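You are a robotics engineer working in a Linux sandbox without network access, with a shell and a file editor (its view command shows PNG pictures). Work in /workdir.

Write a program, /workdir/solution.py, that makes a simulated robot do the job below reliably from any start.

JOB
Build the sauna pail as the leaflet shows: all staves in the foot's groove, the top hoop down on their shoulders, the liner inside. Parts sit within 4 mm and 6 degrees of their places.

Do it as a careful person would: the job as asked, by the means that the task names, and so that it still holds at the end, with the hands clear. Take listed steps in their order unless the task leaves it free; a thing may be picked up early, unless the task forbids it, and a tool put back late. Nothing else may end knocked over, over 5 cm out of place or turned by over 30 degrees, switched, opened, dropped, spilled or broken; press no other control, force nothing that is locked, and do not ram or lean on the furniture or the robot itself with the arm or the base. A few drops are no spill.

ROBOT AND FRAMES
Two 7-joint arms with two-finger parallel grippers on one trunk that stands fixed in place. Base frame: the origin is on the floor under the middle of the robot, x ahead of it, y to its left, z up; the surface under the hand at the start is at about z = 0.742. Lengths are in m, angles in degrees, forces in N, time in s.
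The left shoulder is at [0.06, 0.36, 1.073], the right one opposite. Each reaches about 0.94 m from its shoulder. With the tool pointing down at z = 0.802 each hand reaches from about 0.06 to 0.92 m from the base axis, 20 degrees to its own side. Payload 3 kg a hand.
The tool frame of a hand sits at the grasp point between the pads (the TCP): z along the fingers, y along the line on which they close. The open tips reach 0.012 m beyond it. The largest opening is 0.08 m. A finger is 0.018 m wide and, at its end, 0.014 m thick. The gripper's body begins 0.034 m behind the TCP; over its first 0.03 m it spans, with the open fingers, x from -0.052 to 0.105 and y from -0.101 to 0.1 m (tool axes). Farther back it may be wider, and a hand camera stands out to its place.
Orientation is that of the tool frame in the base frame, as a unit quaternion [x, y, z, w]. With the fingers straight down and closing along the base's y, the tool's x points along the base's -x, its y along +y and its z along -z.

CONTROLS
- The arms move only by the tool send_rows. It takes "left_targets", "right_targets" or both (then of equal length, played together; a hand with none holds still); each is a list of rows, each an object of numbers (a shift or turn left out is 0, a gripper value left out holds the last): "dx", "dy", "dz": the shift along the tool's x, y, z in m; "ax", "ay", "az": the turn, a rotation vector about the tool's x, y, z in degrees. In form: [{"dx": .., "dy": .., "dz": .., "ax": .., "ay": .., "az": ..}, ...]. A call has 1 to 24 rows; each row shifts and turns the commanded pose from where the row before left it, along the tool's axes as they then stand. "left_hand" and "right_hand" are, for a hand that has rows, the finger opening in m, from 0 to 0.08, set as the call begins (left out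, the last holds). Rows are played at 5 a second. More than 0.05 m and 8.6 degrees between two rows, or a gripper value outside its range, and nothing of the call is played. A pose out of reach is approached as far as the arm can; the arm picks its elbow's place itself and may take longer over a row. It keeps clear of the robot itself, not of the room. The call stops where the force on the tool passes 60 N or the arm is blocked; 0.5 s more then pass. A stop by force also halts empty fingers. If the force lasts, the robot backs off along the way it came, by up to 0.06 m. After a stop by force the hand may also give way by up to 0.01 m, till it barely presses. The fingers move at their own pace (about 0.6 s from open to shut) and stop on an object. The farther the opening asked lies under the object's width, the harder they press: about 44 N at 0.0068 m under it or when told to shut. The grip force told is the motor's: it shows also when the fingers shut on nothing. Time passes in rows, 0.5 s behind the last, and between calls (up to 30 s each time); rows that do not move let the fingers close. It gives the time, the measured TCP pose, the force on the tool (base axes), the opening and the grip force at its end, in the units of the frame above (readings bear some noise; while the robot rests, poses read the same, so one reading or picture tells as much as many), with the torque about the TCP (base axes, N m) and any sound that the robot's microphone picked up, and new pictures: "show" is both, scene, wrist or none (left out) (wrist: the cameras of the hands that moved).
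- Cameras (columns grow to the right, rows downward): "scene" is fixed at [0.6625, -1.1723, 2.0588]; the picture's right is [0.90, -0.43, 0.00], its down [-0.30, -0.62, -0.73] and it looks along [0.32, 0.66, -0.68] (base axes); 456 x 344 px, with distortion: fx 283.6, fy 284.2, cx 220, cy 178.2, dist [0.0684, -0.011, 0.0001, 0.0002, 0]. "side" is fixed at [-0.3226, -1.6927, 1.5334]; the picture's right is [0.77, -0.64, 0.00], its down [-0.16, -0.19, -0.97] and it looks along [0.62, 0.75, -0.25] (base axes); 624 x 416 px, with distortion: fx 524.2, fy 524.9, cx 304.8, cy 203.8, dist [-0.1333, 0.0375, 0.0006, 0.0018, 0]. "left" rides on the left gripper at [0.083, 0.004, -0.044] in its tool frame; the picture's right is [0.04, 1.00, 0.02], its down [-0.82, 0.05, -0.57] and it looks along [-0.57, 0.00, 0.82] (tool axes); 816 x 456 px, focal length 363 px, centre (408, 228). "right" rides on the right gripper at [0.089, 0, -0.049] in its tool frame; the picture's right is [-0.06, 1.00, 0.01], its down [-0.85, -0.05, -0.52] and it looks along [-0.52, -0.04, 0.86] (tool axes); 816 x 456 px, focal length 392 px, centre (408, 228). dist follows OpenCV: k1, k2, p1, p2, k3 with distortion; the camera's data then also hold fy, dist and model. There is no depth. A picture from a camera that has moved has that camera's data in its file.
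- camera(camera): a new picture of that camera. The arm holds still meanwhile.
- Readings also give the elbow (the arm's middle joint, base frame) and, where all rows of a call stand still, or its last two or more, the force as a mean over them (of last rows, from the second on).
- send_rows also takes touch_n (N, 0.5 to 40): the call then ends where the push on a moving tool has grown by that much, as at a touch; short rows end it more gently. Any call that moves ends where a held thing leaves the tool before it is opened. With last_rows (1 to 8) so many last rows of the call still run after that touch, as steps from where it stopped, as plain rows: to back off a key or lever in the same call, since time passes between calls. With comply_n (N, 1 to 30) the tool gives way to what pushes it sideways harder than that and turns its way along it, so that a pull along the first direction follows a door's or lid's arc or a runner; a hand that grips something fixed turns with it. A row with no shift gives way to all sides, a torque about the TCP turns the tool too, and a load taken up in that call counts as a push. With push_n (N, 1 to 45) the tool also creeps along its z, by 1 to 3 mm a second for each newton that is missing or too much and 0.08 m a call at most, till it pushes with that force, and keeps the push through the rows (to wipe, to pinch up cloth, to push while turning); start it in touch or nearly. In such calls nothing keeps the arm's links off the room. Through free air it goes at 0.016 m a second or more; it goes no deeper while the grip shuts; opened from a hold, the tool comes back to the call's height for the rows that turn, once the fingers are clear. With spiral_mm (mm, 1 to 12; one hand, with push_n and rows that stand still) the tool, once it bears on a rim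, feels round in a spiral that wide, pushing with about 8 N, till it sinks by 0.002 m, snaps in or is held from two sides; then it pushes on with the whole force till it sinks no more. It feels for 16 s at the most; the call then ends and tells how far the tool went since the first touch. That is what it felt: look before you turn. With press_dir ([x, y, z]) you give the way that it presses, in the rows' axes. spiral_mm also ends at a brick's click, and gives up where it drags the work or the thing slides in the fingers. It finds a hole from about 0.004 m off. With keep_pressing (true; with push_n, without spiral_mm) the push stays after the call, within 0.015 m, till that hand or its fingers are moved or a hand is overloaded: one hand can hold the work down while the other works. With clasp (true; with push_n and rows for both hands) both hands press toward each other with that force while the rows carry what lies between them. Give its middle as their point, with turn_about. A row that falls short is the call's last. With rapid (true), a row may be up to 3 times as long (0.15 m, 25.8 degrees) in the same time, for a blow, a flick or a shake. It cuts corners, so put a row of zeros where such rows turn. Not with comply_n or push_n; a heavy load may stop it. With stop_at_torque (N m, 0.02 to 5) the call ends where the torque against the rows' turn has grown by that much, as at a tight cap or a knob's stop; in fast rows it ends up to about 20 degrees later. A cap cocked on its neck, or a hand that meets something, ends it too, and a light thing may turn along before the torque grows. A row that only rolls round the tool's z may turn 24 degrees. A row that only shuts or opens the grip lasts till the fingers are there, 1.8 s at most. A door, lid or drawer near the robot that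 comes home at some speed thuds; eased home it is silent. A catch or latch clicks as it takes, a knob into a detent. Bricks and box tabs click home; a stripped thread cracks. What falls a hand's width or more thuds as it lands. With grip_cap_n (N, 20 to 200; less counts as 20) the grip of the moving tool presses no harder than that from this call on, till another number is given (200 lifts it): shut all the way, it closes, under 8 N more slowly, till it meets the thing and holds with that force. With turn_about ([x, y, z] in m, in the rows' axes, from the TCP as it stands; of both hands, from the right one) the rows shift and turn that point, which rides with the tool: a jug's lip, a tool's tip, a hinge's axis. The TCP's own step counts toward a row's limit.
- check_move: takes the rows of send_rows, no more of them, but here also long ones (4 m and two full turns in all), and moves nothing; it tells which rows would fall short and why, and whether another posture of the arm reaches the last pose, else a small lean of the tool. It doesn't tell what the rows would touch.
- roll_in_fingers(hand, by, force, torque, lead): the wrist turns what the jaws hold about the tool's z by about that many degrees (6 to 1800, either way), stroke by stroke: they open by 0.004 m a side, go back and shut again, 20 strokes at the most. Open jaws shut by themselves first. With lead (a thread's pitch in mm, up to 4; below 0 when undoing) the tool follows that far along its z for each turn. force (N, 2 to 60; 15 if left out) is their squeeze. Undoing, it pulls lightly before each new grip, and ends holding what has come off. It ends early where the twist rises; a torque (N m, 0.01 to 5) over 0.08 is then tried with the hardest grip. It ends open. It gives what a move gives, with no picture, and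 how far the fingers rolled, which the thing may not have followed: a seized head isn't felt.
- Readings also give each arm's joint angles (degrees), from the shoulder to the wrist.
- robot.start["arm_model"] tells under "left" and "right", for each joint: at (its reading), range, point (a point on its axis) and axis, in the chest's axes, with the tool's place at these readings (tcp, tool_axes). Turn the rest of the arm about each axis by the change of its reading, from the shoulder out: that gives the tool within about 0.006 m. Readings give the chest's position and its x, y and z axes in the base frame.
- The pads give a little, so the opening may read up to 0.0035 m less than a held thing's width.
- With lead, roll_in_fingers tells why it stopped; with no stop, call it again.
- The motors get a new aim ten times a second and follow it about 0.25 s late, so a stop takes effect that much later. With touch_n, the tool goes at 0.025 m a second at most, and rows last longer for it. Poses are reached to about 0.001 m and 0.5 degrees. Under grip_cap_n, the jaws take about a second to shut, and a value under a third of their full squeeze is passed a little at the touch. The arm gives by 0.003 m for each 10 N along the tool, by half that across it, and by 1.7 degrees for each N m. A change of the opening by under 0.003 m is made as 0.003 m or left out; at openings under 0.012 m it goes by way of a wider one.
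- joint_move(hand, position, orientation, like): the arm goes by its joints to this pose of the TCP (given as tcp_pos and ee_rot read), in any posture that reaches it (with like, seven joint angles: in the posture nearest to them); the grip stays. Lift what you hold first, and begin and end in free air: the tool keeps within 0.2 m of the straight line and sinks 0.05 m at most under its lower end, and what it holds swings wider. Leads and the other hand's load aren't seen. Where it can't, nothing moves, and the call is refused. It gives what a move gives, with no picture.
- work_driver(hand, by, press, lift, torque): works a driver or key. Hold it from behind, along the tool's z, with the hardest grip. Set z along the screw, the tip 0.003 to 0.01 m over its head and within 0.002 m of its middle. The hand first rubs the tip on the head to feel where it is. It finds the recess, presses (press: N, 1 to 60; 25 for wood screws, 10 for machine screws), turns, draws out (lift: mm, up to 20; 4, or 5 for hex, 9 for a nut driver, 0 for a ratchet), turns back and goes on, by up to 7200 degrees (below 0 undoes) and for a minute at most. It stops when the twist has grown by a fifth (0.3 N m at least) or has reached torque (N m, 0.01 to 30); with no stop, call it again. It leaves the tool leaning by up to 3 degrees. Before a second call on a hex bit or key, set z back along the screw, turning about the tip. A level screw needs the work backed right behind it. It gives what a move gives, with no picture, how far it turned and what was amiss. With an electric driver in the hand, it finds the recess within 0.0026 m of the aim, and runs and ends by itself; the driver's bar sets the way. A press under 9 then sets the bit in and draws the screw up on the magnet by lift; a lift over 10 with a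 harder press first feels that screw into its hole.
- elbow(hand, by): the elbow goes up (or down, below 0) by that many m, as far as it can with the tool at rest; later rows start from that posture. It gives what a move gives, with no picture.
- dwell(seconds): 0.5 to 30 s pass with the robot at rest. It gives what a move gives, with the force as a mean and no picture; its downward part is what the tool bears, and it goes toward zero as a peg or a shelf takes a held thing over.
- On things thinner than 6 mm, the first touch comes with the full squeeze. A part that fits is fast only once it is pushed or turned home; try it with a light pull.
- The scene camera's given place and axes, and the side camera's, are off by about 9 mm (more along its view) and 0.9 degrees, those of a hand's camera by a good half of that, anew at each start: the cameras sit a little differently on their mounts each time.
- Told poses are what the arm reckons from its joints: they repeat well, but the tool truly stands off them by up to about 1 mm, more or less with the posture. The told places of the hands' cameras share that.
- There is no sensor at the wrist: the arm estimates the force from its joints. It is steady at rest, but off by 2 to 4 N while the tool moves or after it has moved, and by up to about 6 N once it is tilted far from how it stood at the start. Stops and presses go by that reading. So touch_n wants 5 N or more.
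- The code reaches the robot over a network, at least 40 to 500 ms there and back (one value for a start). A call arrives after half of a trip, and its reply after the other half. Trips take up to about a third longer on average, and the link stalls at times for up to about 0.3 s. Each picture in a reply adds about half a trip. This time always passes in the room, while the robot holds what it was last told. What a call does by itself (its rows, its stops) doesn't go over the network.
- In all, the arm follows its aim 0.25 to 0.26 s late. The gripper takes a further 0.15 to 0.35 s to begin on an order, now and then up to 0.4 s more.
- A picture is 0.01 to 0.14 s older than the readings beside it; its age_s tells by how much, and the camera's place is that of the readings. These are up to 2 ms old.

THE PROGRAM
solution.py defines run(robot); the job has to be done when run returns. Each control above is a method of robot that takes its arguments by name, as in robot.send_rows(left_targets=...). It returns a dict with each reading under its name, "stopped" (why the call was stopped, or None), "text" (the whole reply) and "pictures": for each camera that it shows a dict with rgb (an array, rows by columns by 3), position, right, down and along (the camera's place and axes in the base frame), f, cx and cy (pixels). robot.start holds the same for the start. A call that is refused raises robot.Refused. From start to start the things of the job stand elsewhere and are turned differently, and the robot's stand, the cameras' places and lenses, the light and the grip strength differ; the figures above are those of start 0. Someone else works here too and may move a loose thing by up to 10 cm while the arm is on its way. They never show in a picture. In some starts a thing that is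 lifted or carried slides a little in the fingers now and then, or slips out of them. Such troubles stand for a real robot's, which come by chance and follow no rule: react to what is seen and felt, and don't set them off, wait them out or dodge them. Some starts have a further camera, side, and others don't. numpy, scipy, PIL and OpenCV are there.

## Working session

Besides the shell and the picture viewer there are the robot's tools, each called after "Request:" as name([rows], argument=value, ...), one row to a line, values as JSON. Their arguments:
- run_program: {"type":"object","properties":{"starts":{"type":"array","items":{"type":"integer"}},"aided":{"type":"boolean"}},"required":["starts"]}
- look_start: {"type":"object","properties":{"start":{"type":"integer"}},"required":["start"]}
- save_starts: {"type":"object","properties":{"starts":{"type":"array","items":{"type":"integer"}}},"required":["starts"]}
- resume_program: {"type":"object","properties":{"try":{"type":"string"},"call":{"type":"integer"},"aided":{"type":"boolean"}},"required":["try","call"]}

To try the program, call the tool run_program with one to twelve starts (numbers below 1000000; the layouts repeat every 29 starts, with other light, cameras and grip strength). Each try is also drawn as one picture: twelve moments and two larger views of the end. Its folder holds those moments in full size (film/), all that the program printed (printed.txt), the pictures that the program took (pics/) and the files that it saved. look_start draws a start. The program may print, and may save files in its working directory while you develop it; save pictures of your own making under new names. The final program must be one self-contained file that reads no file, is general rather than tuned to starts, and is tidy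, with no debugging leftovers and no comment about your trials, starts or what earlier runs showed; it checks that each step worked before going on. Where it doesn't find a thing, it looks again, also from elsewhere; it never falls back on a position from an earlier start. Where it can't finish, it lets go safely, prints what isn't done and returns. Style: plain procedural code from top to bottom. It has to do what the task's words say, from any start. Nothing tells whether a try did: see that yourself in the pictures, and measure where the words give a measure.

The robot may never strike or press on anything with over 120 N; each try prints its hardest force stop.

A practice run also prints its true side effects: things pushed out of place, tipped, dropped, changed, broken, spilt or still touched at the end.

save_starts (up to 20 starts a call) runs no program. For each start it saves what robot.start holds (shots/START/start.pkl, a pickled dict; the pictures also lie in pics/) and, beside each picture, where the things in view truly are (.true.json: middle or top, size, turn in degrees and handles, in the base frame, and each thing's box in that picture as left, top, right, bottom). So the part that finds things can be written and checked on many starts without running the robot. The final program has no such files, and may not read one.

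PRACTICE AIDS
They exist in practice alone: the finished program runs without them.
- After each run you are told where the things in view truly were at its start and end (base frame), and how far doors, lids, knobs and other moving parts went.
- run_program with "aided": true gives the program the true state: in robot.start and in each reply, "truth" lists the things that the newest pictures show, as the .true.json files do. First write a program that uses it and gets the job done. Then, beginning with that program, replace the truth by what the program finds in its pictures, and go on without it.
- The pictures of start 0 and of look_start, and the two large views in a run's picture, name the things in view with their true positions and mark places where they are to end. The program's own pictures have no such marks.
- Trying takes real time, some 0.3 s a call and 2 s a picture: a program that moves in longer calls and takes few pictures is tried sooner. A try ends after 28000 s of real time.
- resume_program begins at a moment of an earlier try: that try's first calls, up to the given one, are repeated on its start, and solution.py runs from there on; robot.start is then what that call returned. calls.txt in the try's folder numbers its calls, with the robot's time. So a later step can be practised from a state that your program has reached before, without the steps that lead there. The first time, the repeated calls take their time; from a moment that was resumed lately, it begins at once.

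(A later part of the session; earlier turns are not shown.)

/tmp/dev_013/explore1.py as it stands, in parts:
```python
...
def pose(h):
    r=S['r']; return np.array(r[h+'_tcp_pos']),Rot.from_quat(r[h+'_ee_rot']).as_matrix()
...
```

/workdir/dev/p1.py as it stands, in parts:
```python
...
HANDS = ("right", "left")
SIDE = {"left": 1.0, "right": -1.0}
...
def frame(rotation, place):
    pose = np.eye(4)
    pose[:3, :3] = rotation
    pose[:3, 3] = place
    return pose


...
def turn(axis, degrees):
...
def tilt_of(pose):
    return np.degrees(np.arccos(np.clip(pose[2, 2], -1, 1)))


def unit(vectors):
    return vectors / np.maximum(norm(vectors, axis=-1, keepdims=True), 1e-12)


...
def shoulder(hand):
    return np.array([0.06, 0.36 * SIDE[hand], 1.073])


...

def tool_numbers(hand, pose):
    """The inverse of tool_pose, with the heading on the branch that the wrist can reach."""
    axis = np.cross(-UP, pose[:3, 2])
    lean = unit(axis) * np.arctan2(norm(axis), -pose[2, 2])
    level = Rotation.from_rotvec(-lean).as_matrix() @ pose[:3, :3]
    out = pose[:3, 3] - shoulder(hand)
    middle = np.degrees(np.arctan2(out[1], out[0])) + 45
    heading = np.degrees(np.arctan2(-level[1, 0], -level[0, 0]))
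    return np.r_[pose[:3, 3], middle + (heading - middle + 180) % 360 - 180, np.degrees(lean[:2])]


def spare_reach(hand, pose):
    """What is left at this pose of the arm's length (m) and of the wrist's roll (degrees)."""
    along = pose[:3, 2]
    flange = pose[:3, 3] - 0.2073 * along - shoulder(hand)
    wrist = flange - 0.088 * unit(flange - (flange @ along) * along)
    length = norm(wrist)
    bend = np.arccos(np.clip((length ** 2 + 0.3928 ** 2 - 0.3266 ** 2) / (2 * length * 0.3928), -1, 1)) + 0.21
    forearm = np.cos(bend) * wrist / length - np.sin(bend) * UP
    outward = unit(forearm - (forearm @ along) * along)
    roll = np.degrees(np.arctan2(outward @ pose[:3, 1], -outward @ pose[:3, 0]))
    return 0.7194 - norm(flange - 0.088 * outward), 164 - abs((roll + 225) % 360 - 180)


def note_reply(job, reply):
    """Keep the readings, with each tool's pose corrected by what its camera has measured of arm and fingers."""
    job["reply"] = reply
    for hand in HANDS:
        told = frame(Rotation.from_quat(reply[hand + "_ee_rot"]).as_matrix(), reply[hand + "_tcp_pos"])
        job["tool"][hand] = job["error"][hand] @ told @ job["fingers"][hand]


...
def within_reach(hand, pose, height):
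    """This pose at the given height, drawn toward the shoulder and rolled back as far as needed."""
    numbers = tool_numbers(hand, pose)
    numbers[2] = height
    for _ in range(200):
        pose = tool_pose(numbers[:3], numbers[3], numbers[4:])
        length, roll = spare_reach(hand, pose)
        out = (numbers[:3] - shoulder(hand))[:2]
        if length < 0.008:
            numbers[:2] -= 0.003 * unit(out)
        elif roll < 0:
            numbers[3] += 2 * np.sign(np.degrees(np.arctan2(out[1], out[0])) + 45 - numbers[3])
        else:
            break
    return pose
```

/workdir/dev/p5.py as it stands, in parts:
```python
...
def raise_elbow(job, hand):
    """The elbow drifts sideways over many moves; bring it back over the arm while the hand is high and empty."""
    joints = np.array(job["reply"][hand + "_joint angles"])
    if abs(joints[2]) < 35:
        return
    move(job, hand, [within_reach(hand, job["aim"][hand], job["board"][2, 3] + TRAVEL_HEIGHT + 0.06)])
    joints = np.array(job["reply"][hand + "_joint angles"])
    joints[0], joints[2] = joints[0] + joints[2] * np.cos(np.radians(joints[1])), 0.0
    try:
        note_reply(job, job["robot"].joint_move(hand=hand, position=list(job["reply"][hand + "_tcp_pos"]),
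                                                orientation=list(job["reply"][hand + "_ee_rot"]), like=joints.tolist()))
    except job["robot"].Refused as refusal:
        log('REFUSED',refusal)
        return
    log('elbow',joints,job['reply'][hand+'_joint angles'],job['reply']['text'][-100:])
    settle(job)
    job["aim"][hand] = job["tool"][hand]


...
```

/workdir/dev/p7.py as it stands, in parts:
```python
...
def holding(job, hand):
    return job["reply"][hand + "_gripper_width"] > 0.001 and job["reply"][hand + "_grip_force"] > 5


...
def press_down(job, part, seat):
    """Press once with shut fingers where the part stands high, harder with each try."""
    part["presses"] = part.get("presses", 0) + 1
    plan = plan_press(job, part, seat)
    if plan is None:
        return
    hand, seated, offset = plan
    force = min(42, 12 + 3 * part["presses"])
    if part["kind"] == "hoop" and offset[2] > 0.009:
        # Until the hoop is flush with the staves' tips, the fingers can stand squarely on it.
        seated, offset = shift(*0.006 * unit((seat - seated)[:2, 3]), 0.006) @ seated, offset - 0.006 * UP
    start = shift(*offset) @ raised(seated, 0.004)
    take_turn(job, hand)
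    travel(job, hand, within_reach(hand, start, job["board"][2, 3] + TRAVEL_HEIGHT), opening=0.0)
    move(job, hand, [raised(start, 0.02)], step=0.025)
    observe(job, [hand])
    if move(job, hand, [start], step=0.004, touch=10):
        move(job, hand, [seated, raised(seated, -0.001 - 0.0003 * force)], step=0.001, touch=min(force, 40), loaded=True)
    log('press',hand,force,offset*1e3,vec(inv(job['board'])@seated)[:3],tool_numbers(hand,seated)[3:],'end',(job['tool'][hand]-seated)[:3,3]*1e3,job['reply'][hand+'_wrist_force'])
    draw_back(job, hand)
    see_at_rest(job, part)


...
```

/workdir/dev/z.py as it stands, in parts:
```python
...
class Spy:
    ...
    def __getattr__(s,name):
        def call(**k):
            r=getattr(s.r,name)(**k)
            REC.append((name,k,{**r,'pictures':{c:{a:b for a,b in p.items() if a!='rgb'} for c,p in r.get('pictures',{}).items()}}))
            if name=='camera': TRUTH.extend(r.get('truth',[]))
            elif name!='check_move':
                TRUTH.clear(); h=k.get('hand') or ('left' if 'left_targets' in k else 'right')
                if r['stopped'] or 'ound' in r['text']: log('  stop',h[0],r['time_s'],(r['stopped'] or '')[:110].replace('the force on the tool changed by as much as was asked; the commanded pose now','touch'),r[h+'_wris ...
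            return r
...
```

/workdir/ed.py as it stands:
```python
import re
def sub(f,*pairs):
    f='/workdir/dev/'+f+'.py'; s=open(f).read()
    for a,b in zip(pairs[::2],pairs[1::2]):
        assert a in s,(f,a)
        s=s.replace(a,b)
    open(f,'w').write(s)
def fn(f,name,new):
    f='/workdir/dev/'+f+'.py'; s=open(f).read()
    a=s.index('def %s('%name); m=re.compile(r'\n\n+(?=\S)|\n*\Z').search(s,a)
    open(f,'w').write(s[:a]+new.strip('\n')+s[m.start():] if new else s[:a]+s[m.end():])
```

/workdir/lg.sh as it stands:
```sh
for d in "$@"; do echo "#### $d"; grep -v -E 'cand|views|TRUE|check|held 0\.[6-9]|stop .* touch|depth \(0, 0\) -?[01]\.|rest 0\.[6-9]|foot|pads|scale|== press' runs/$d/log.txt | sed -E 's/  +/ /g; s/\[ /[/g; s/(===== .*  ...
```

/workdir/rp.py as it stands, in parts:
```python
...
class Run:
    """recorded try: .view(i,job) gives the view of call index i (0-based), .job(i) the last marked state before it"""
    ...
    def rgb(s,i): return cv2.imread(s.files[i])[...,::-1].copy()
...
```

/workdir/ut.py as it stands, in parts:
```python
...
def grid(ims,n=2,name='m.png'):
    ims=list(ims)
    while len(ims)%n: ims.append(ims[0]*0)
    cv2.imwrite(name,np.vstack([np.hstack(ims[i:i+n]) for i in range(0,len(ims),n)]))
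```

Request:
run_program(starts=[2,7,13,16], aided=true)

```text
start 2: the program ran to its end; ended at 477 s after 212 calls; force stops 0; side effects: none; picture: runs/014_start2/film.png
truly, at the start (base frame, m): long handle stave middle [0.727, 0.03, 0.832], turned 75.0 degrees; pail stave middle [0.845, -0.298, 0.798], turned -105.0 degrees; pail stave middle [0.754, -0.277, 0.798], turned -106.0 degrees; pail stave middle [0.721, -0.253, 0.798], turned 75.0 degrees; pail stave middle [0.655, -0.249, 0.798], turned 75.0 degrees; pail stave middle [0.837, 0.007, 0.798], turned -111.0 degrees; pail stave middle [0.79, 0.013, 0.798], turned -105.0 degrees; pail stave middle [0.896, -0.02, 0.798], turned -97.0 degrees; copper top hoop middle [0.883, 0.226, 0.752], turned -123.0 degrees; black pail liner middle [0.625, -0.391, 0.796], turned -88.0 degrees
truly, at the end (base frame, m): long handle stave middle [0.871, -0.158, 0.836], turned 75.0 degrees; pail stave middle [0.845, -0.298, 0.798], turned -105.0 degrees; pail stave middle [0.754, -0.277, 0.798], turned -106.0 degrees; pail stave middle [0.721, -0.253, 0.798], turned 75.0 degrees; pail stave middle [0.654, -0.25, 0.798], turned 74.0 degrees; pail stave middle [0.659, -0.162, 0.748], turned 158.0 degrees; pail stave middle [0.69, -0.111, 0.757], turned 177.0 degrees; pail stave middle [0.887, -0.012, 0.798], turned -142.0 degrees; copper top hoop middle [0.883, 0.226, 0.752], turned -123.0 degrees; black pail liner middle [0.625, -0.391, 0.796], turned -88.0 degrees; folded blue t-shirt middle [0.551, -0.801, 0.763], turned -103.0 degrees; folded yellow t-shirt middle [0.562, -0.8, 0.741], turned -106.0 degrees; red t-shirt middle [0.799, -0.676, 0.763], its own corners (two of the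 hem, then the upper outer ends) [[0.721, -0.66, 0.733], [0.793, -0.67, 0.733], [0.822, -0.783, 0.732], [0.765, -0.587, 0.732]], the middle of its top edge [0.874, -0.718, 0.736], 21% lying open

start 7: the program ran to its end; ended at 1546 s after 827 calls; force stops 0; side effects: none; picture: runs/014_start7/film.png
truly, at the start (base frame, m): long handle stave middle [0.583, 0.184, 0.838], turned -79.0 degrees; pail stave middle [0.664, 0.186, 0.806], turned 103.0 degrees; pail stave middle [0.784, -0.061, 0.806], turned -77.0 degrees; pail stave middle [0.725, -0.075, 0.806], turned 103.0 degrees; pail stave middle [0.671, -0.111, 0.806], turned 103.0 degrees; pail stave middle [0.818, -0.059, 0.806], turned 95.0 degrees; pail stave middle [0.783, 0.214, 0.806], turned 103.0 degrees; pail stave middle [0.724, 0.2, 0.806], turned -77.0 degrees; copper top hoop middle [0.629, 0.396, 0.764], turned -156.0 degrees; black pail liner middle [0.807, -0.264, 0.805], turned -95.0 degrees; pail foot middle [0.742, 0.067, 0.769], turned -77.0 degrees; pail work board middle [0.724, 0.063, 0.758], turned -77.0 degrees
truly, at the end (base frame, m): long handle stave middle [0.802, 0.081, 0.841], turned 103.0 degrees; pail stave middle [0.68, 0.053, 0.81], turned -77.0 degrees; pail stave middle [0.728, 0.129, 0.81], turned -167.0 degrees; pail stave middle [0.756, 0.005, 0.81], turned 13.0 degrees; pail stave middle [0.796, 0.033, 0.81], turned 58.0 degrees; pail stave middle [0.688, 0.101, 0.81], turned -122.0 degrees; pail stave middle [0.775, 0.121, 0.81], turned 148.0 degrees; pail stave middle [0.708, 0.013, 0.81], turned -32.0 degrees; copper top hoop middle [0.742, 0.068, 0.849], turned -77.0 degrees; black pail liner middle [0.74, 0.069, 0.83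], turned 57.0 degrees

start 13: the program ran to its end; ended at 683 s after 408 calls; force stops 0; side effects: none; picture: runs/014_start13/film.png
truly, at the start (base frame, m): long handle stave middle [0.716, -0.004, 0.84], turned 87.0 degrees; pail stave middle [0.84, -0.01, 0.808], turned 87.0 degrees; pail stave middle [0.765, -0.278, 0.808], turned -93.0 degrees; pail stave middle [0.68, -0.264, 0.808], turned 78.0 degrees; pail stave middle [0.618, -0.27, 0.808], turned 106.0 degrees; pail stave middle [0.655, -0.001, 0.808], turned 87.0 degrees; pail stave middle [0.827, -0.281, 0.808], turned 87.0 degrees; pail stave middle [0.778, -0.007, 0.808], turned -93.0 degrees; copper top hoop middle [0.855, 0.19, 0.762], turned -68.0 degrees; black pail liner middle [0.738, -0.443, 0.806], turned -73.0 degrees; pail foot middle [0.759, -0.142, 0.771], turned -93.0 degrees; pail work board middle [0.741, -0.141, 0.76], turned -93.0 degrees
truly, at the end (base frame, m): long handle stave middle [0.824, -0.145, 0.844], turned 87.0 degrees; pail stave middle [0.717, -0.093, 0.812], turned -138.0 degrees; pail stave middle [0.696, -0.137, 0.812], turned -93.0 degrees; pail stave middle [0.757, -0.205, 0.812], turned -3.0 degrees; pail stave middle [0.713, -0.184, 0.812], turned -48.0 degrees; pail stave middle [0.803, -0.189, 0.812], turned 42.0 degrees; pail stave middle [0.808, -0.098, 0.812], turned 132.0 degrees; pail stave middle [0.763, -0.077, 0.812], turned 177.0 degrees; copper top hoop middle [0.759, -0.141, 0.85], turned -48.0 degrees; black pail liner middle [0.761, -0.142, 0.833], turned 105.0 degrees; folded blue t-shirt middle [0.647, -0.842, 0.777], turned -91.0 degrees; folded yellow t-shirt middle [0.657, -0.838, 0.756], turned -94.0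 degrees

start 16: the program ran to its end; ended at 865 s after 471 calls; force stops 0; side effects: none; picture: runs/014_start16/film.png
truly, at the start (base frame, m): long handle stave middle [0.704, 0.149, 0.84], turned -81.0 degrees; pail stave middle [0.873, -0.112, 0.807], turned -81.0 degrees; pail stave middle [0.81, -0.121, 0.807], turned -81.0 degrees; pail stave middle [0.719, -0.13, 0.807], turned 111.0 degrees; pail stave middle [0.682, -0.14, 0.807], turned 99.0 degrees; pail stave middle [0.64, 0.14, 0.807], turned -82.0 degrees; pail stave middle [0.831, 0.168, 0.807], turned 99.0 degrees; pail stave middle [0.742, 0.172, 0.807], turned -68.0 degrees; copper top hoop middle [0.602, 0.293, 0.762], turned -104.0 degrees; black pail liner middle [0.924, -0.201, 0.805], turned -100.0 degrees; pail foot middle [0.776, 0.017, 0.768], turned -81.0 degrees; pail work board middle [0.757, 0.014, 0.756], turned -81.0 degrees
truly, at the end (base frame, m): long handle stave middle [0.842, 0.028, 0.844], turned 98.0 degrees; pail stave middle [0.722, 0.058, 0.811], turned -126.0 degrees; pail stave middle [0.765, 0.084, 0.811], turned -171.0 degrees; pail stave middle [0.83, -0.022, 0.811], turned 53.0 degrees; pail stave middle [0.785, -0.049, 0.811], turned 9.0 degrees; pail stave middle [0.735, -0.036, 0.811], turned -36.0 degrees; pail stave middle [0.815, 0.072, 0.811], turned 144.0 degrees; pail stave middle [0.709, 0.008, 0.811], turned -81.0 degrees; copper top hoop middle [0.775, 0.019, 0.85], turned -37.0 degrees; black pail liner middle [0.777, 0.02, 0.832], turned -92.0 degrees
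```

```bash
cd /workdir && sh lg.sh 014_start13 014_start16 014_start2
```

```text
#### 014_start13

[38] ===== handle 0 right w 6 cost 1.7 [-135. -50. -180.] -> [0.51 0.08 0.28]
[67] ===== stave 1 right w 7 cost 2.1 [-135. -111. -180.] -> [0.39 -0.76 0.47]
[94] ===== stave 2 right w 7 cost 0.0 [126. -73. 170.] -> [0.87 -1.6 0.68]
[121] ===== stave 3 right w 7 cost 0.0 [136. -135. -161.] -> [0.7 1. 0.37]
[148] ===== stave 4 right w 7 cost 0.0 [135. 12. 0.] -> [0.79 0.36 0.25]
[175] ===== stave 7 right w 7 cost 1.4 [135. 74. -180.]
[196] depth (0, 0) 3.7 -> [0.7 4.02 0.32]
[208] press right 15 [0.2 -0.72 3.91] [-44.12 44.12 120.65] [162.03 -4.66 -14.24] end [0.17 0.35 0.22] [-1.5, -2.0, 10.1] -> [0.42 1.07 0.19]
[213] ===== stave 6 right w 7 cost 1.0 [-136. 12. 0.] -> [0.38 0.16 0.24]
[240] ===== stave 5 right w 55 cost 8.2 stop [-136. 74. -180.] -> [0.17 0.78 0.24]
[268] ===== stave 5 right w 7 cost 0.0 [-0. -121. 0.]
[270] elbow [21.72 35.9 0. 79.1 -10.5 94.7 -147.4 ] [8.3, 30.0, 12.8, 79.2, 3.7, 94.1, -156.6] st position: [-0.0001, -0.0, 1.0731]
chest axes: [[1.0, 0.0, 0.0], [0.0, 1.0, 0.0], [0.0, 0.0, 1.0]] -> [0.58 0.7 0.36]
[298] ===== inspect
[307] inspect ('handle', 0) [0.64 264.5 ] [0.58 -0.11 0.67]
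[307] inspect ('stave', 1) [0.6 185. ] [0.52 -0.06 0.84]
[307] inspect ('stave', 2) [0.68 193.5 ] [0.35 0.03 0.42]
[307] inspect ('stave', 3) [0.82 221.5 ] [0.63 0.1 0.15]
[307] inspect ('stave', 4) [0.77 240.5 ] [0.68 0.18 0.47]
[307] inspect ('stave', 7) [0.68 190.5 ] [0.27 0.25 0.09]
[307] inspect ('stave', 6) [0.67 199. ] [0.21 0.31 0.34]
[307] inspect ('stave', 5) [0.78 222.5 ] [0.18 0.65 0.26]
[307] ===== hoop None left w 2 cost 1.8 [-335. 79. 24.]
[328] depth (0, 0) 12.3 -> [1.72 18.73 2.78]
[341] press right 15 [-1.72 0.13 11.61] [52.01 51.81 121.02] [42.04 10.02 -11.11] end [1.17 0.53 0.56] [0.1, -0.3, 12.0] -> [2.52 11.3 2.52]
[352] press right 18 [-2.08 0.75 5.25] [-75.52 -0.53 120.23] [-3. -0.45 -7.96] end [0.48 0.13 0.73] [-1.9, -1.0, 11.6] -> [2.89 6.19 1.44]
[363] press right 21 [0.59 3.08 6.14] [-1.03 -81.56 114.24] [86.94 -8.02 0.46] end [0.43 1.03 -1.5 ] [-4.0, 0.1, 9.5] -> [0.48 1.45 0.84]
[368] ===== liner None right w 4 cost 1.8 [302. -7. 0.] -> [1.38 0.42 0.53]
[397] ===== inspect
[406] inspect ('handle', 0) [0.66 156. ] [0.58 0.14 1.06]
[406] inspect ('stave', 1) [0.73 66. ] [0.43 -0.78 0.73]
[406] inspect ('stave', 2) [0.72 91.5 ] [0.63 -0.02 0.35]
[406] inspect ('stave', 3) [0.71 120.5 ] [0.59 0.62 0.41]
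[406] inspect ('stave', 4) [0.78 204.5 ] [0.54 0.27 0.37]
[406] inspect ('stave', 7) [0.67 69. ] [0.52 -0.14 0.51]
[406] inspect ('stave', 6) [0.58 101.5 ] [0.33 -0.09 0.35]
[406] inspect ('stave', 5) [0.76 146. ] [0.4 0.47 0.36]
[406] inspect ('hoop', None) [0.76 329.5 ] [0.85 2.02 0.8 ]
[406] inspect ('liner', None) [0.7 203.5] [0.87 -0.16 0.28]
[406] ===== end
[406] OPEN []
#### 014_start16

[38] ===== handle 0 left w 6 cost 5.8 [-142. -52. 0.] -> [0.61 0.48 0.21]
[66] ===== stave 1 right w 8 cost 2.5 [137. -79. -167.] -> [0.47 -1.73 0.63]
[94] ===== stave 2 right w 8 cost 0.2 [142. -116. -180.] -> [0.51 -1.45 0.37]
[121] ===== stave 3 right w 8 cost 0.0 [-141. -117. 0.] -> [0.65 1.03 0.23]
[148] ===== stave 4 left w 8 cost 0.0 [-159. -11. 13.] -> [0.4 0.24 0.18]
[176] ===== stave 7 left w 8 cost 1.9 [-142. 77. -180.] -> [0.39 1.06 0.53]
[203] ===== stave 6 right w 8 cost 1.7 [142. 13. -0.] -> [0.45 0.58 0.41]
[232] ===== stave 5 right w 4 cost 4.1 stop [237. 114. 2.]
[234] elbow [36.19 54.6 0. 52.4 -40.6 63.9 -141.2 ] [23.5, 50.9, 18.5, 53.3, -24.3, 60.4, -146.2] ion: [-0.0001, 0.0001, 1.073]
chest axes: [[1.0, 0.0, 0.0001], [0.0, 1.0, 0.0], [-0.0001, 0.0, 1.0]]
[241] LOST liner [237.34 114.28 -0.87 0.04 0.15 1.66]
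[241] FAILED False -> [201.16 -0.71 0.16]
[252] ===== stave 5 right w 58 cost 7.5 stop [142. 77. -0.] -> [1.23 0.43 0.24]
[279] ===== stave 5 left w 8 cost 0.0 [1. -127. -0.] -> [0.69 0.51 0.61]
[307] ===== inspect
[316] inspect ('handle', 0) [0.79 229. ] [0.72 0.4 0.14]
[316] inspect ('stave', 1) [0.79 166. ] [0.15 0.36 0.26]
[316] inspect ('stave', 2) [0.75 190. ] [0.18 0.4 0.27]
[316] inspect ('stave', 3) [0.82 175. ] [0.05 0.62 0.28]
[316] inspect ('stave', 4) [0.81 201.5 ] [0.67 0.2 0.14]
[316] inspect ('stave', 7) [0.8 172.5] [0.23 0.62 0.38]
[316] inspect ('stave', 6) [0.8 188. ] [0.2 0.65 0.26]
[316] inspect ('stave', 5) [0.86 202. ] [0.45 0.29 0.63]
[316] ===== hoop None left w 2 cost 0.0 [-299. -132. 22.]
[336] depth (0, 0) 17.4 -> [2.24 17.91 2.38]
[343] SHORT left [-7.12 2.58 -1.62 -0.46 -2.29 20.25] [55.6, 73.6, -78.8, 61.3, 78.5, 78.8, 118.6] [0.04 49.3 ]
[344] SHORT left [-6.95 3.96 -1.68 -0.32 -1.95 19.23] [56.9, 80.3, -89.3, 62.0, 89.8, 84.1, 118.9] [0.04 49.3 ]
[345] SHORT left [9.53 3.84 -63.66 -0.32 -1.95 19.23] [56.9, 80.3, -89.3, 62.0, 89.8, 84.1, 118.9] [0.05 49.96]
[348] SHORT left [10.77 3.92 -74.8 -0.31 -1.45 18.6 ] [58.0, 82.8, -91.8, 64.0, 93.5, 84.9, 118.5] [0.05 50.14]
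[348] press left 15 [-2.87 -1.07 11.35] [-55.79 55.04 125.66] [143.47 -8.96 -12.03] end [-12.37 1.15 90.4 ] [-0.7, 2.5, -0.8] -> [3.22 18.82 2.42]
[352] SHORT left [-10.96 5.75 55.85 -0. 0. 0. ] [57.8, 81.8, -92.0, 63.3, 92.6, 85.5, 119.1] [0.03 66.9 ]
[353] elbow [44.68 81.8 0. 63.3 92.6 85.5 119.1 ] [-18.6, 83.1, 93.2, 63.4, -87.4, 82.6, -189.5] sition: [-0.0, 0.0001, 1.073]
chest axes: [[1.0, 0.0001, 0.0], [-0.0001, 1.0, 0.0], [0.0, 0.0, 1.0]]
[360] press left 18 [-3.42 -1.58 12.27] [-56.13 55.4 125.66] [143.5 -8.95 -12.03] end [-0.51 -0.29 -0.3 ] [-0.7, 2.3, 10.7] -> [0.72 11.9 2.54]
[367] SHORT left [-337.73 58.45 203.69 -11.74 -1.2 -149.67] [-44.0, 87.3, 99.0, 96.1, -89.6, 81.9, -208.8] [0.36 -4.44]
[368] SHORT left [-337.76 58.39 203.82 -11.74 -1.2 -149.67] [-44.1, 87.3, 99.0, 96.1, -89.6, 81.9, -208.8] [0.36 -4.44]
[370] elbow [-6.72 -37.8 0. 159.5 1.2 39.8 -63.4 ] [5.1, -32.6, -18.1, 158.9, 19.0, 41.6, -76.4] 0.0001, 0.0001, 1.073]
chest axes: [[1.0, 0.0, 0.0001], [0.0, 1.0, 0.0001], [-0.0001, -0.0001, 1.0]]
[377] press right 21 [-1.25 0.14 6.02] [76.58 0.69 124.88] [8.51 1.15 -7.89] end [-0.19 0.56 0.96] [-1.2, -3.8, 9.7] -> [1.7 4.51 1.44]
[388] press right 24 [-2.21 -0.28 4.36] [58.01 60. 120.63] [53.38 24.05 -17.87] end [1.4 0.29 -0.08] [3.1, -1.3, 10.6] -> [1.53 3.49 1.35]
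[399] press right 27 [-1.92 -0.06 3.44] [58.13 60.04 120.63] [53.34 24.04 -17.89] end [1.39 -0.46 -0.25] [1.9, -3.6, 9.5] -> [1.67 2.35 1.22]
[406] SHORT left [-4.99 5.63 22.87 -0. -0. 0. ] [-43.5, 86.6, 101.2, 95.3, -88.7, 84.1, -208.9] [0.14 105.54]
[407] elbow [-37.5 86.6 0. 95.3 -88.7 84.1 -208.9] [-43.5, 86.6, 101.1, 95.2, -88.8, 84.0, -209.0] hest position: [-0.0, 0.0001, 1.073]
chest axes: [[1.0, 0.0, 0.0], [0.0, 1.0, 0.0], [0.0, 0.0, 1.0]]
[414] press left 30 [-1.76 -0.47 2.27] [-60.47 60.49 119.66] [143.33 -8.99 -12.01] end [0.46 1.25 -1.22] [-0.7, 3.4, 13.0] -> [1.3 0.81 0.42]
[419] ===== liner None right w 4 cost 1.8 [298. 42. -1.]
[421] SHORT left [-339.29 62.35 204.57 -12.32 -1.85 -150.16] [-44.1, 84.0, 96.4, 95.5, -87.0, 79.3, -208.4] [0.36 -4.44]
[422] SHORT left [-339.48 62.23 204.54 -12.32 -1.85 -150.16] [-44.1, 84.1, 96.5, 95.5, -87.1, 79.3, -208.4] [0.36 -4.44] -> [2.5 0.51 0.25]
[450] ===== inspect
[453] elbow [-34.02 85.4 0. 93.2 -88. 86.3 -208.9 ] [-109.0, -82.3, 77.7, 93.0, 96.4, 94.0, 77.5] hest position: [-0.0, 0.0001, 1.073]
chest axes: [[1.0, 0.0, 0.0], [0.0, 1.0, 0.0], [0.0, 0.0, 1.0]]
[459] elbow [-109.42 -79.1 0. 49.5 81.1 110.8 -53.4 ] [-129.3, -90.9, 54.6, 50.1, 107.3, 121.5, -52.7] hest position: [-0.0, 0.0001, 1.073]
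chest axes: [[1.0, 0.0, 0.0], [0.0, 1.0, 0.0], [0.0, 0.0, 1.0]]
[465] elbow [-122.24 -82.6 0. 43.7 106.3 129.1 17.1 ] [-135.6, -91.0, 48.4, 45.4, 130.0, 136.2, 20.6] hest position: [-0.0, 0.0001, 1.073]
chest axes: [[1.0, 0.0, 0.0], [0.0, 1.0, 0.0], [0.0, 0.0, 1.0]]
[469] inspect ('handle', 0) [0.8 105. ] [0.64 0.38 0.35]
[469] inspect ('stave', 1) [0.71 29.5 ] [0.44 0.53 0.84]
[469] inspect ('stave', 2) [0.73 71.5 ] [0.48 1.49 0.29]
[469] inspect ('stave', 3) [0.73 117. ] [0.28 0.54 0.75]
[469] inspect ('stave', 4) [0.74 159.5 ] [0.42 0.11 0.52]
[469] inspect ('stave', 7) [0.75 44.5 ] [0.23 0.22 0.58]
[469] inspect ('stave', 6) [0.73 89. ] [0.15 0.17 0.36]
[469] inspect ('stave', 5) [0.77 129. ] [0.69 0.06 0.53]
[469] inspect ('hoop', None) [0.85 338. ] [1.51 1.45 0.67]
[469] inspect ('liner', None) [0.8 190. ] [2.85 0.2 0.29]
[469] ===== end
[469] OPEN []
#### 014_start2

[38] ===== handle 0 right w 38 cost 3.6 [-144. -118. -180.] -> [1.22 -0.86 0.4 ]
[66] ===== stave 1 left w 59 cost 10.6 stop [-150. -6. -6.] -> [0.63 0.52 0.7 ]
[94] ===== stave 1 right w 59 cost 18.5 stop [-139. 58. 8.]
[103] LOST stave [-138.8 58.31 0.14 0.06 0.04 7.87]
[103] FAILED True
[105] SHORT right [-0.37 0.63 1.36 3.36 -0.23 -2.92] [16.9, 71.2, 10.7, 48.2, -43.9, 24.9, -134.1] [0.01 80.5 ] -> [202.32 0.17 52.87]
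[116] ===== stave 1 right w 8 cost 9.4 stop [-144. -53. 0.] -> [0.76 0.77 0.41]
[143] ===== stave 1 right w 8 cost 3.0 [-61. -129. -90.]
[153] stop r 316.9 stopped in row 4 (right hand): the held thing left the tool; the commanded pose is now the measured one [2.0, -1.1, -1.2] 0.0 
[153] FAILED False
[159] rest 0.4 [0.41 87.5 ] [0.37 119.5 ] -> [206.31 17.16 136.41]
[159] ===== stave 1 right w 8 cost 3.6 [-60. -134. -89.]
[162] LOST stave [-60.39 -133.84 18.15 -6.96 -1.59 -88.59]
[162] LOST stave [-0.38 -128.94 0.43 0.3 -0.06 -90.65]
[162] FAILED False -> [206.03 17.16 136.39]
[210] ===== end
[210] OPEN [('stave', 1), ('stave', 2), ('stave', 3), ('stave', 4), ('stave', 7), ('stave', 6), ('stave', 5), ('hoop', None), ('liner', None)]
```

```bash
cd /workdir && sed -i "s/,job\['reply'\]\['text'\]\[-100:\])/)/" dev/p5.py; sed -i 's/|== press/|== press|\\] inspect|^chest/' lg.sh; sh lg.sh 014_start7 | cut -c1-170 | awk 'NR<=34 || NR%5==0'
```

```text
#### 014_start7

[38] ===== handle 0 left w 6 cost 0.9 [-150. -128. -2.] -> [0.3 -0.42 0.17]
[66] ===== stave 1 right w 7 cost 2.9 [156. -109. -180.]
[69] elbow [-20.37 -41.6 0. 154.7 57.6 64.2 -99.9 ] [-22.0, -32.3, 15.6, 156.9, 41.1, 50.0, -88.1] tion: [0.0002, 0.0001, 1.073] -> [0.63 -0.83 0.17]
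[97] ===== stave 2 right w 7 cost 0.2 [133. -49. -180.] -> [0.19 -1.56 0.07]
[124] ===== stave 3 left w 7 cost 0.2 [-133. 12. 0.] -> [0.52 0.46 0.29]
[152] ===== stave 4 left w 7 cost 0.0 [-133. -49. -180.] -> [0.3 0.22 0.21]
[180] ===== stave 7 left w 7 cost 1.0 [-133. 73. 180.]
[191] SHORT left [-9.67 -18.64 -4.4 -3.87 -1.23 11.16] [65.0, 74.2, -94.5, 81.7, 91.4, 87.1, 118.7] [0.1 49.2]
[191] FAILED True
[191] PUT DOWN [-0. -119.19 0. 0. 0. -0. ] -> [170.87 -3.27 135.38]
[210] ===== stave 7 left w 7 cost 1.3 [-0. -120. 0.]
[212] elbow [50.56 70.9 0. 75.1 53. 103.5 -75.7 ] [61.9, 36.1, -39.8, 78.4, 7.8, 86.9, -52.9] st position: [0.0001, 0.0001, 1.073]
[224] SHORT left [-3.26 9.53 -1.49 0.28 -1.68 14.29] [70.2, 76.0, -96.2, 84.4, 89.6, 84.5, 118.5] [0.11 49.72]
[224] FAILED True
[224] PUT DOWN [0. -119.19 0. 0. 0. -0. ] -> [170.26 -3.27 134.77]
[243] ===== stave 7 left w 7 cost 1.4 [-1. -120. -0.]
[245] elbow [48.63 69.6 0. 73.4 51.4 103.1 -74.7 ] [62.1, 37.2, -40.2, 76.7, 8.5, 87.7, -53.5] hest position: [-0.0, 0.0002, 1.073]
[257] SHORT left [-6.18 10.36 -2.32 0.83 -2.34 15.78] [68.6, 75.8, -95.2, 81.1, 88.7, 83.8, 118.7] [0.09 48.92]
[257] FAILED True
[257] PUT DOWN [0. -119.19 0. 0. 0. -0. ] -> [170.74 -3.21 134.91]
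[276] ===== stave 7 left w 7 cost 1.6 [-0. -120. 0.]
[278] elbow [48.59 68.4 0. 77.3 49.8 101.2 -76. ] [63.0, 35.1, -41.1, 80.6, 7.7, 85.8, -53.9] st position: [0.0001, 0.0001, 1.073]
[290] SHORT left [-3.03 8.85 -2.35 0.98 -2.58 13.24] [71.9, 69.9, -89.8, 86.5, 85.6, 74.7, 118.7] [0.11 52.79]
[290] FAILED True
[290] PUT DOWN [0. -119.19 0. 0. 0. -0. ] -> [170.09 -3.18 134.78]
[309] ===== stave 7 left w 7 cost 1.7 [-1. -120. 0.]
[311] elbow [39.8 60.6 0. 72. 35.4 99.6 -69.2] [59.0, 38.4, -36.1, 73.5, 3.2, 92.1, -51.6] st position: [0.0001, 0.0001, 1.073]
[323] SHORT left [-3.69 12.48 -1.27 0.67 -2.01 16.17] [67.9, 78.0, -98.7, 80.4, 88.1, 90.9, 118.5] [0.09 47.28]
[323] FAILED True
[323] PUT DOWN [0. -119.19 0. 0. 0. -0. ] -> [169.7 -3.15 134.61]
[342] ===== stave 7 left w 7 cost 1.7 [-1. -120. -0.]
[344] elbow [49.52 69.4 0. 77. 56.1 101.1 -75.8 ] [59.6, 33.3, -35.9, 80.9, 8.7, 82.3, -52.6] st position: [0.0001, 0.0001, 1.073]
[356] SHORT left [-4.6 11.69 -1.82 0.4 -2.12 16.22] [67.4, 78.1, -98.6, 79.6, 88.6, 90.8, 118.7] [0.09 47.19]
[389] SHORT left [-4.81 9.2 -3.02 0.73 -2.29 13.33] [71.0, 75.0, -94.3, 85.7, 91.8, 79.2, 118.5] [0.11 53. ]
[422] SHORT left [-4.03 7.9 -1.32 0.9 -2.04 12.24] [72.7, 74.9, -94.7, 88.7, 91.5, 79.2, 118.3] [0.12 53.41]
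[472] ===== stave 6 right w 54 cost 6.3 stop [133. 12. 0.] -> [0.46 0.4 0.14]
[587] ===== inspect
[636] press right 15 [-1.84 -0.31 7.97] [51.68 51.86 119.83] [58.2 18.7 -11.57] end [0.51 0.45 -0.48] [0.6, 2.3, 8.6] -> [1.68 4.56 1.76]
[692] SHORT left [9.89 41.7 -10.34 -1.48 -2.02 22.38] [61.3, 81.5, -95.9, 68.3, 88.5, 94.8, 118.5] [0.07 45.52]
[702] elbow [50.82 81.4 0. 73.6 87.8 90. 118.7 ] [64.7, 81.5, -92.8, 73.6, 87.8, 90.0, 118.7] st position: [0.0001, 0.0001, 1.073]
[711] press left 24 [0.31 0.22 3.16] [-55.98 56.92 112.48] [148.26 -4.21 -6.78] end [-22.04 -43.45 95.6 ] [3.4, -1.2, 2.9] -> [1.05 3.36 1.39]
[721] SHORT left [13.65 49.27 -84.17 -0.67 -0.05 19.9 ] [65.9, 80.8, -93.5, 74.9, 87.5, 90.2, 119.0] [0.07 45.84]
[733] SHORT left [2.3 54.19 1.01 -0.5 0.44 20.01] [66.6, 82.6, -95.4, 75.8, 90.0, 91.2, 119.0] [0.07 45.47]
[743] SHORT left [-9.06 2.48 54.45 0.11 -0.05 -0.09] [66.7, 83.2, -96.8, 76.0, 90.8, 92.3, 118.9] [0.07 61.29]
[752] SHORT left [13.15 56.54 -90.06 -0.12 0.99 19.36] [68.2, 82.1, -93.1, 78.0, 89.0, 88.4, 118.7] [0.08 45.88]
[761] SHORT left [-0.01 56.12 0.5 -0.25 1.05 19.84] [67.7, 82.5, -95.3, 77.3, 90.0, 90.6, 118.5] [0.07 45.44]
[771] elbow [53.34 81.2 0. 77.4 88.5 90.1 118.9 ] [67.8, 81.2, -94.6, 77.4, 88.5, 90.1, 118.9] st position: [0.0001, 0.0001, 1.073]
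[779] press left 39 [0.18 0.49 3.39] [-56.47 56.72 112.48] [148.39 -4.19 -6.79] end [-30.29 -48.85 98.4 ] [1.9, -0.5, 4.4] -> [1.03 3.24 1.32]
[789] SHORT left [11.64 60.34 -83. -0.05 1.36 19.37] [68.7, 81.5, -94.0, 78.2, 88.9, 89.0, 118.9] [0.08 45.71]
[800] SHORT left [-0.4 60.76 -5.08 0. 1.39 19.4 ] [68.8, 80.7, -94.0, 78.2, 88.1, 89.2, 119.0] [0.07 45.29]
[810] SHORT left [-9.78 4.42 63.32 0. -0. -0. ] [69.2, 80.7, -92.9, 78.7, 87.9, 88.0, 119.0] [0.07 59.84]
[820] SHORT left [13.28 65.3 -100.05 0.01 1.48 19.92] [69.1, 83.6, -96.0, 78.7, 91.3, 90.5, 118.6] [0.08 45.63]
```

```bash
cd /workdir && cat > sv.py <<'E'
# python3 sv.py RUN a b [scale]: calls a..b and their pictures
from rp import *
R=Run(sys.argv[1]); z=float(sys.argv[2]); ims=[]
for rng in sys.argv[3:]:
  a,b=(list(map(int,rng.split('-')))*2)[:2]
  for i in range(a,min(b+1,len(R.rec))):
    n,k,r=R.rec[i]
    if n=='camera':
        im=cv2.resize(R.rgb(i)[...,::-1],(int(816*z),int(456*z)),interpolation=cv2.INTER_AREA); cv2.putText(im,f"{i}{k['camera'][0]}",(4,18),0,.6,(0,255,255),2); ims.append(im)
    elif n!='dwell':
        h=k.get('hand') or ('left' if 'left_targets' in k else 'right')
        print(i,n[:5],h[0],[(len(y) if isinstance(y,list) else round(y,3) if isinstance(y,float) else y) for x,y in k.items()],r[h+'_tcp_pos'],r[h+'_gripper_width'],r[h+'_grip_force'],r[h+'_wrist_force'],(r['stopped'] or '')[:50])
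if ims: grid(ims,min(len(ims),2 if z>.55 else 3))
E
python3 sv.py 014_start2 .5 97-106 109 146-161
```

```text
98 send_ r [4] [0.8881, -0.0192, 0.8775] 0.0748 0.1 [-1.5, -3.7, 0.9] 
101 send_ r [7, 8] [0.8882, -0.0187, 0.844] 0.0748 0.1 [-3.0, -3.8, 1.7] 
102 send_ r [1, 0.0] [0.8862, -0.0153, 0.8432] 0.0243 34.8 [-6.0, -1.2, 1.0] 
103 send_ r [1, 0.069] [0.8847, -0.0131, 0.8431] 0.0683 0.0 [-3.0, -3.2, 0.9] 
104 send_ r [4] [0.8888, -0.0195, 0.8729] 0.0683 0.0 [-2.4, -2.6, 0.5] 
105 send_ r [3] [0.8883, -0.0189, 0.9693] 0.0683 0.1 [-1.1, -4.1, 0.4] 
106 send_ r [24, 0.08] [0.813, -0.0086, 0.9935] 0.08 0.1 [0.0, -2.1, -1.1] 
147 send_ r [4] [0.7136, -0.0538, 0.8791] 0.0238 0.1 [1.4, -0.2, -0.8] 
150 send_ r [7, 8] [0.7143, -0.0541, 0.8449] 0.0238 0.1 [0.6, -0.6, 0.1] 
151 send_ r [1, 0.0] [0.7142, -0.0542, 0.8449] 0.0069 35.5 [0.1, -1.1, -0.6] 
152 send_ r [4] [0.7145, -0.0546, 0.8755] 0.0 27.3 [2.0, -1.1, -1.2] stopped in row 4 (right hand): the held thing left
153 send_ r [1, 0.018] [0.7144, -0.0545, 0.8753] 0.018 0.0 [2.0, -1.1, -1.2] 
154 send_ r [4] [0.7142, -0.0542, 0.9059] 0.018 0.2 [0.9, -0.8, -1.4] 
155 send_ r [2] [0.7139, -0.0546, 0.968] 0.018 0.1 [0.7, -1.4, -0.6] 
159 send_ r [1, 0.024] [0.7227, -0.0632, 0.9686] 0.024 0.0 [1.2, -0.6, -0.5] 
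```

View /workdir/m.png

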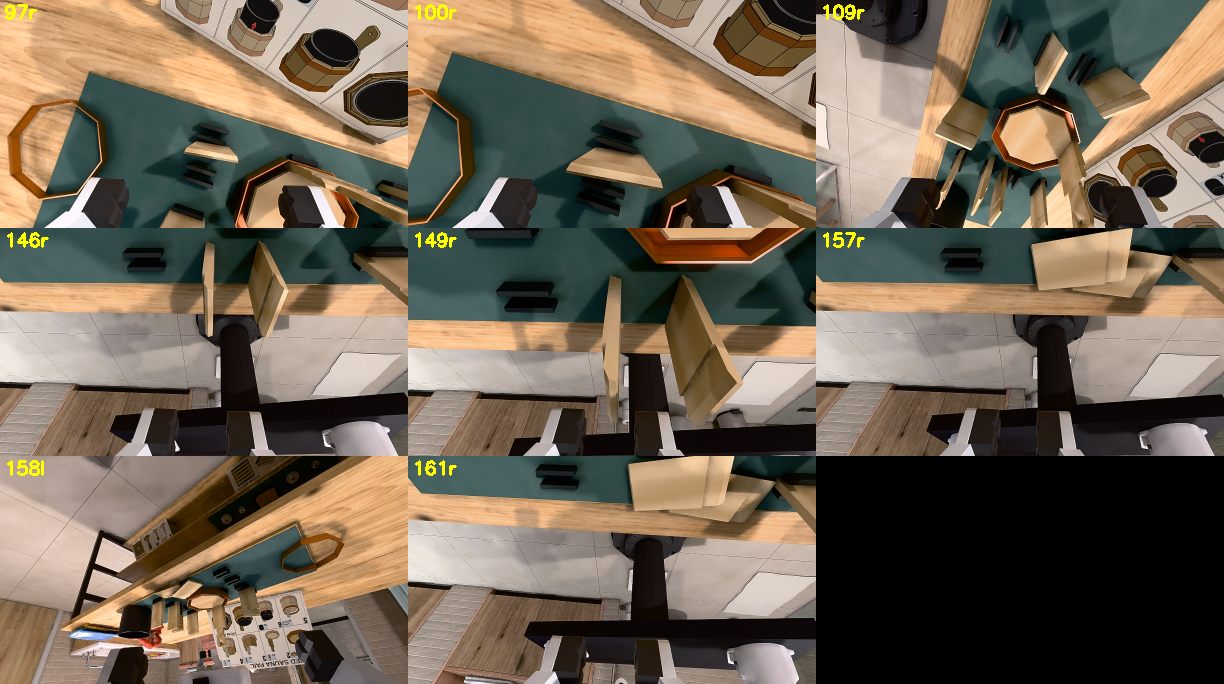

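```bash
cd /workdir && cat > jj.py <<'E'
from rp import *
R=Run(sys.argv[1]); h=sys.argv[2]; last=None
for i in range(int(sys.argv[3]),int(sys.argv[4])):
    n,k,r=R.rec[i]
    if n in('camera','check_move'): continue
    j=np.array(r[h+'_joint angles'])
    if last is None or abs(j-last).max()>8:
        P=frame(Rotation.from_quat(r[h+'_ee_rot']).as_matrix(),r[h+'_tcp_pos']); t=tool_numbers(h,P)
        print(i,n[:5],len(k.get(h+'_targets',[])),t[:3],t[3:].round(),j.round().astype(int),round(r[h+'_elbow'][2],2)); last=j
E
python3 jj.py 014_start7 left 170 226; echo; python3 jj.py 014_start16 left 316 345
```

```text
171 send_ 3 [0.68 0.05 0.88] [-77.  -1.   2.] [ 27  38  -1  91   3  52 -52] 1.27
176 send_ 3 [0.68 0.05 0.98] [-77.  -1.   1.] [ 26  31   0  88   2  62 -52] 1.3
180 send_ 24 [0.77 0.2  0.98] [ 90. -18.  -4.] [ 26  36 -22  85  35  59  80] 1.28
181 send_ 2 [0.78 0.21 0.98] [103. -20.  -5.] [ 25  37 -23  84  38  60  92] 1.28
187 send_ 7 [0.78 0.21 0.85] [103. -20.  -5.] [ 24  48 -20  84  45  50  85] 1.23
190 send_ 13 [0.78 0.15 1.05] [136. -13. -14.] [ 65  74 -94  82  91  87 119] 1.17
191 send_ 24 [0.67 0.07 1.05] [-17.  11.  -1.] [ 79  75 -97  81  65  98 -22] 1.17
192 send_ 9 [0.63 0.04 1.05] [-77.  20.   5.] [ 82  72 -93  76  53 103 -76] 1.18
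197 send_ 18 [0.63 0.04 0.87] [-77.  19.   6.] [ 83  81 -82  84  62  90 -75] 1.11
206 send_ 3 [0.63 0.04 0.98] [-77.  19.   6.] [ 82  75 -89  80  56  98 -76] 1.15
211 joint 0 [0.63 0.04 1.04] [-77.  19.   6.] [ 62  36 -40  78   8  87 -53] 1.29
213 send_ 2 [0.63 0.03 0.98] [-76.  20.   5.] [ 63  38 -38  84   8  78 -51] 1.28
216 send_ 4 [0.63 0.03 0.89] [-76.  20.   5.] [ 62  45 -36  88  11  69 -51] 1.25
222 send_ 24 [0.71 0.09 1.05] [52.  2. -8.] [ 69  42 -61  86  34  67  57] 1.28
223 send_ 14 [0.76 0.12 1.05] [134.  -9. -16.] [ 70  76 -96  84  90  84 118] 1.16
224 send_ 24 [0.66 0.06 1.05] [-22.  12.  -0.] [ 79  74 -96  78  63  98 -25] 1.17
225 send_ 8 [0.63 0.03 1.05] [-77.  20.   5.] [ 81  70 -91  74  51 103 -74] 1.18

316 send_ 18 [0.66 0.33 0.98] [-60.  -0.   0.] [ 17  16 -15 112   5  52 -61] 1.35
319 send_ 7 [0.66 0.33 0.81] [-59.  -0.   0.] [ 15  34 -12 114  12  34 -65] 1.29
325 send_ 15 [0.78 0.09 0.98] [ 8. -0.  0.] [ 31  49 -18  60  14  73  23] 1.22
330 send_ 17 [0.77 0.09 0.89] [ 9. -0. -1.] [ 32  52 -17  68  15  61  23] 1.21
342 send_ 19 [0.81 0.08 0.98] [123.  -8. -10.] [ 56  74 -79  61  78  79 119] 1.15
343 send_ 3 [0.81 0.08 0.98] [124.  -8. -10.] [ 57  80 -89  62  90  84 119] 1.12
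```

```bash
cd /workdir && python3 - <<'E'
from ed import *
sub('p1','middle = np.degrees(np.arctan2(out[1], out[0])) + 45','middle = middle_heading(hand, pose[:3, 3])',
'''    out = pose[:3, 3] - shoulder(hand)
    middle''','''    middle''',
'''def tool_numbers(''','''def middle_heading(hand, place):
    """The tool's heading at this place with the wrist in the middle of its roll."""
    out = place - shoulder(hand)
    return np.degrees(np.arctan2(out[1], out[0])) - 45 * SIDE[hand]


def tool_numbers(''',
'164 - abs((roll + 225) % 360 - 180)','164 - abs((roll - 45 * SIDE[hand] + 180) % 360 - 180)',
'''        out = (numbers[:3] - shoulder(hand))[:2]
''','','0.003 * unit(out)','0.003 * unit((numbers[:3] - shoulder(hand))[:2])',
'np.degrees(np.arctan2(out[1], out[0])) + 45 - numbers[3]','middle_heading(hand, numbers[:3]) - numbers[3]')
E
python3 - <<'E'
from rp import *
R=Run('014_start13'); print(R.start['arm_model']['left']['range'])
# compare predicted spare roll with the true one, and list joints against elbow drift
for h in HANDS:
    rows=[]
    for d in ('014_start13','014_start16','014_start7','014_start2','013_start3'):
        R=Run(d)
        for n,k,r in R.rec:
            if n=='send_rows' and h+'_targets' in k:
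                P=frame(Rotation.from_quat(r[h+'_ee_rot']).as_matrix(),r[h+'_tcp_pos']); j=r[h+'_joint angles']
                rows.append([spare_reach(h,P)[1],164-abs(j[6]+45),*j,tilt_of(P@turn('y',180))])
    rows=np.array(rows); ok=abs(rows[:,4])<15
    print(h,len(rows),ok.sum(),'roll err',np.percentile((rows[:,0]-rows[:,1])[ok],[0,5,50,95,100]),'j3',np.percentile(abs(rows[:,4]),[25,50,75,90,100]),'j6',rows[:,7].min(),rows[:,7].max())
E
python3 jj.py 014_start13 right 0 300 | awk 'NR%3==0'
```

```text
[[-164.0, 164.0], [-99.0, 99.0], [-164.0, 164.0], [6.0, 174.0], [-164.0, 164.0], [-33.0, 179.0], [-209.0, 119.0]]
right 626 282 roll err [-46.1  -13.18   0.07   5.51  12.51] j3 [ 7.   16.15 23.2  27.45 46.9 ] j6 13.2 102.5
left 491 157 roll err [-56.54 -35.64  -0.89   8.25   9.13] j3 [  9.9  34.5  85.   95.  116.8] j6 23.1 129.1
4 send_ 8 [ 0.67 -0.14  1.  ] [-38.  -3.  -4.] [ 19  19   2 104  -7  54  63] 1.34
13 send_ 9 [ 0.72 -0.43  1.03] [ 47. -14.  13.] [ -4  30   3  82 -15  82 -44] 1.31
40 send_ 16 [ 0.72 -0.01  0.98] [87. 15. -1.] [  6  39  27  82  -4  55 -59] 1.27
67 send_ 6 [ 0.65 -0.02  0.98] [87. 20. -1.] [ -1  28  32 102   4  43 -63] 1.32
80 send_ 5 [ 0.8  -0.2   0.97] [ 42.  12. -16.] [ -3  35  16  91   0  38 -33] 1.29
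94 send_ 7 [ 0.68 -0.26  0.98] [77.  0. -0.] [ -9  19  19 108  -8  54 -64] 1.35
108 send_ 18 [ 0.76 -0.21  0.89] [-3. -1.  0.] [ 8 41  5 86 -6 54 19] 1.26
124 send_ 4 [ 0.62 -0.27  0.89] [106.   0.  -0.] [-10  19  18 124  -9  38 -91] 1.35
144 send_ 3 [ 0.71 -0.18  0.98] [-48.  -1.   1.] [12 28  4 93 -3 61 65] 1.31
157 send_ 8 [ 0.69 -0.14  0.99] [86.  0. -0.] [ -4  28  27  96 -14  60 -58] 1.32
175 send_ 5 [ 0.82 -0.28  0.98] [ 87. -15.   0.] [  1  52  15  53 -27  80 -70] 1.21
188 send_ 5 [ 0.81 -0.1   0.97] [133. -10. -12.] [  9  51  23  60 -34  67 -97] 1.21
202 send_ 5 [ 0.81 -0.1   0.98] [162.  -5. -15.] [   3   47   28   69  -35   59 -125] 1.24
213 send_ 13 [ 0.78 -0.01  0.98] [87. 15. -1.] [  9  53  26  57  -8  66 -60] 1.2
227 send_ 17 [ 0.76 -0.07  0.89] [ -3.   1. -15.] [ 20  42   4  87 -12  36  34] 1.25
243 send_ 4 [ 0.84 -0.01  0.89] [ -3.  -1. -25.] [ 26  63  -1  54 -16  42  39] 1.14
255 send_ 18 [ 0.64 -0.14  0.87] [177.   1.  24.] [ -11   46   38   88  -16   76 -147] 1.24
271 send_ 15 [ 0.64 -0.14  0.98] [87. -0. -0.] [ 20  18   1 109  -1  53 -66] 1.35
285 send_ 17 [ 0.71 -0.09  0.89] [42.  1.  1.] [ 25  40  -4  88   5  53 -23] 1.26
```

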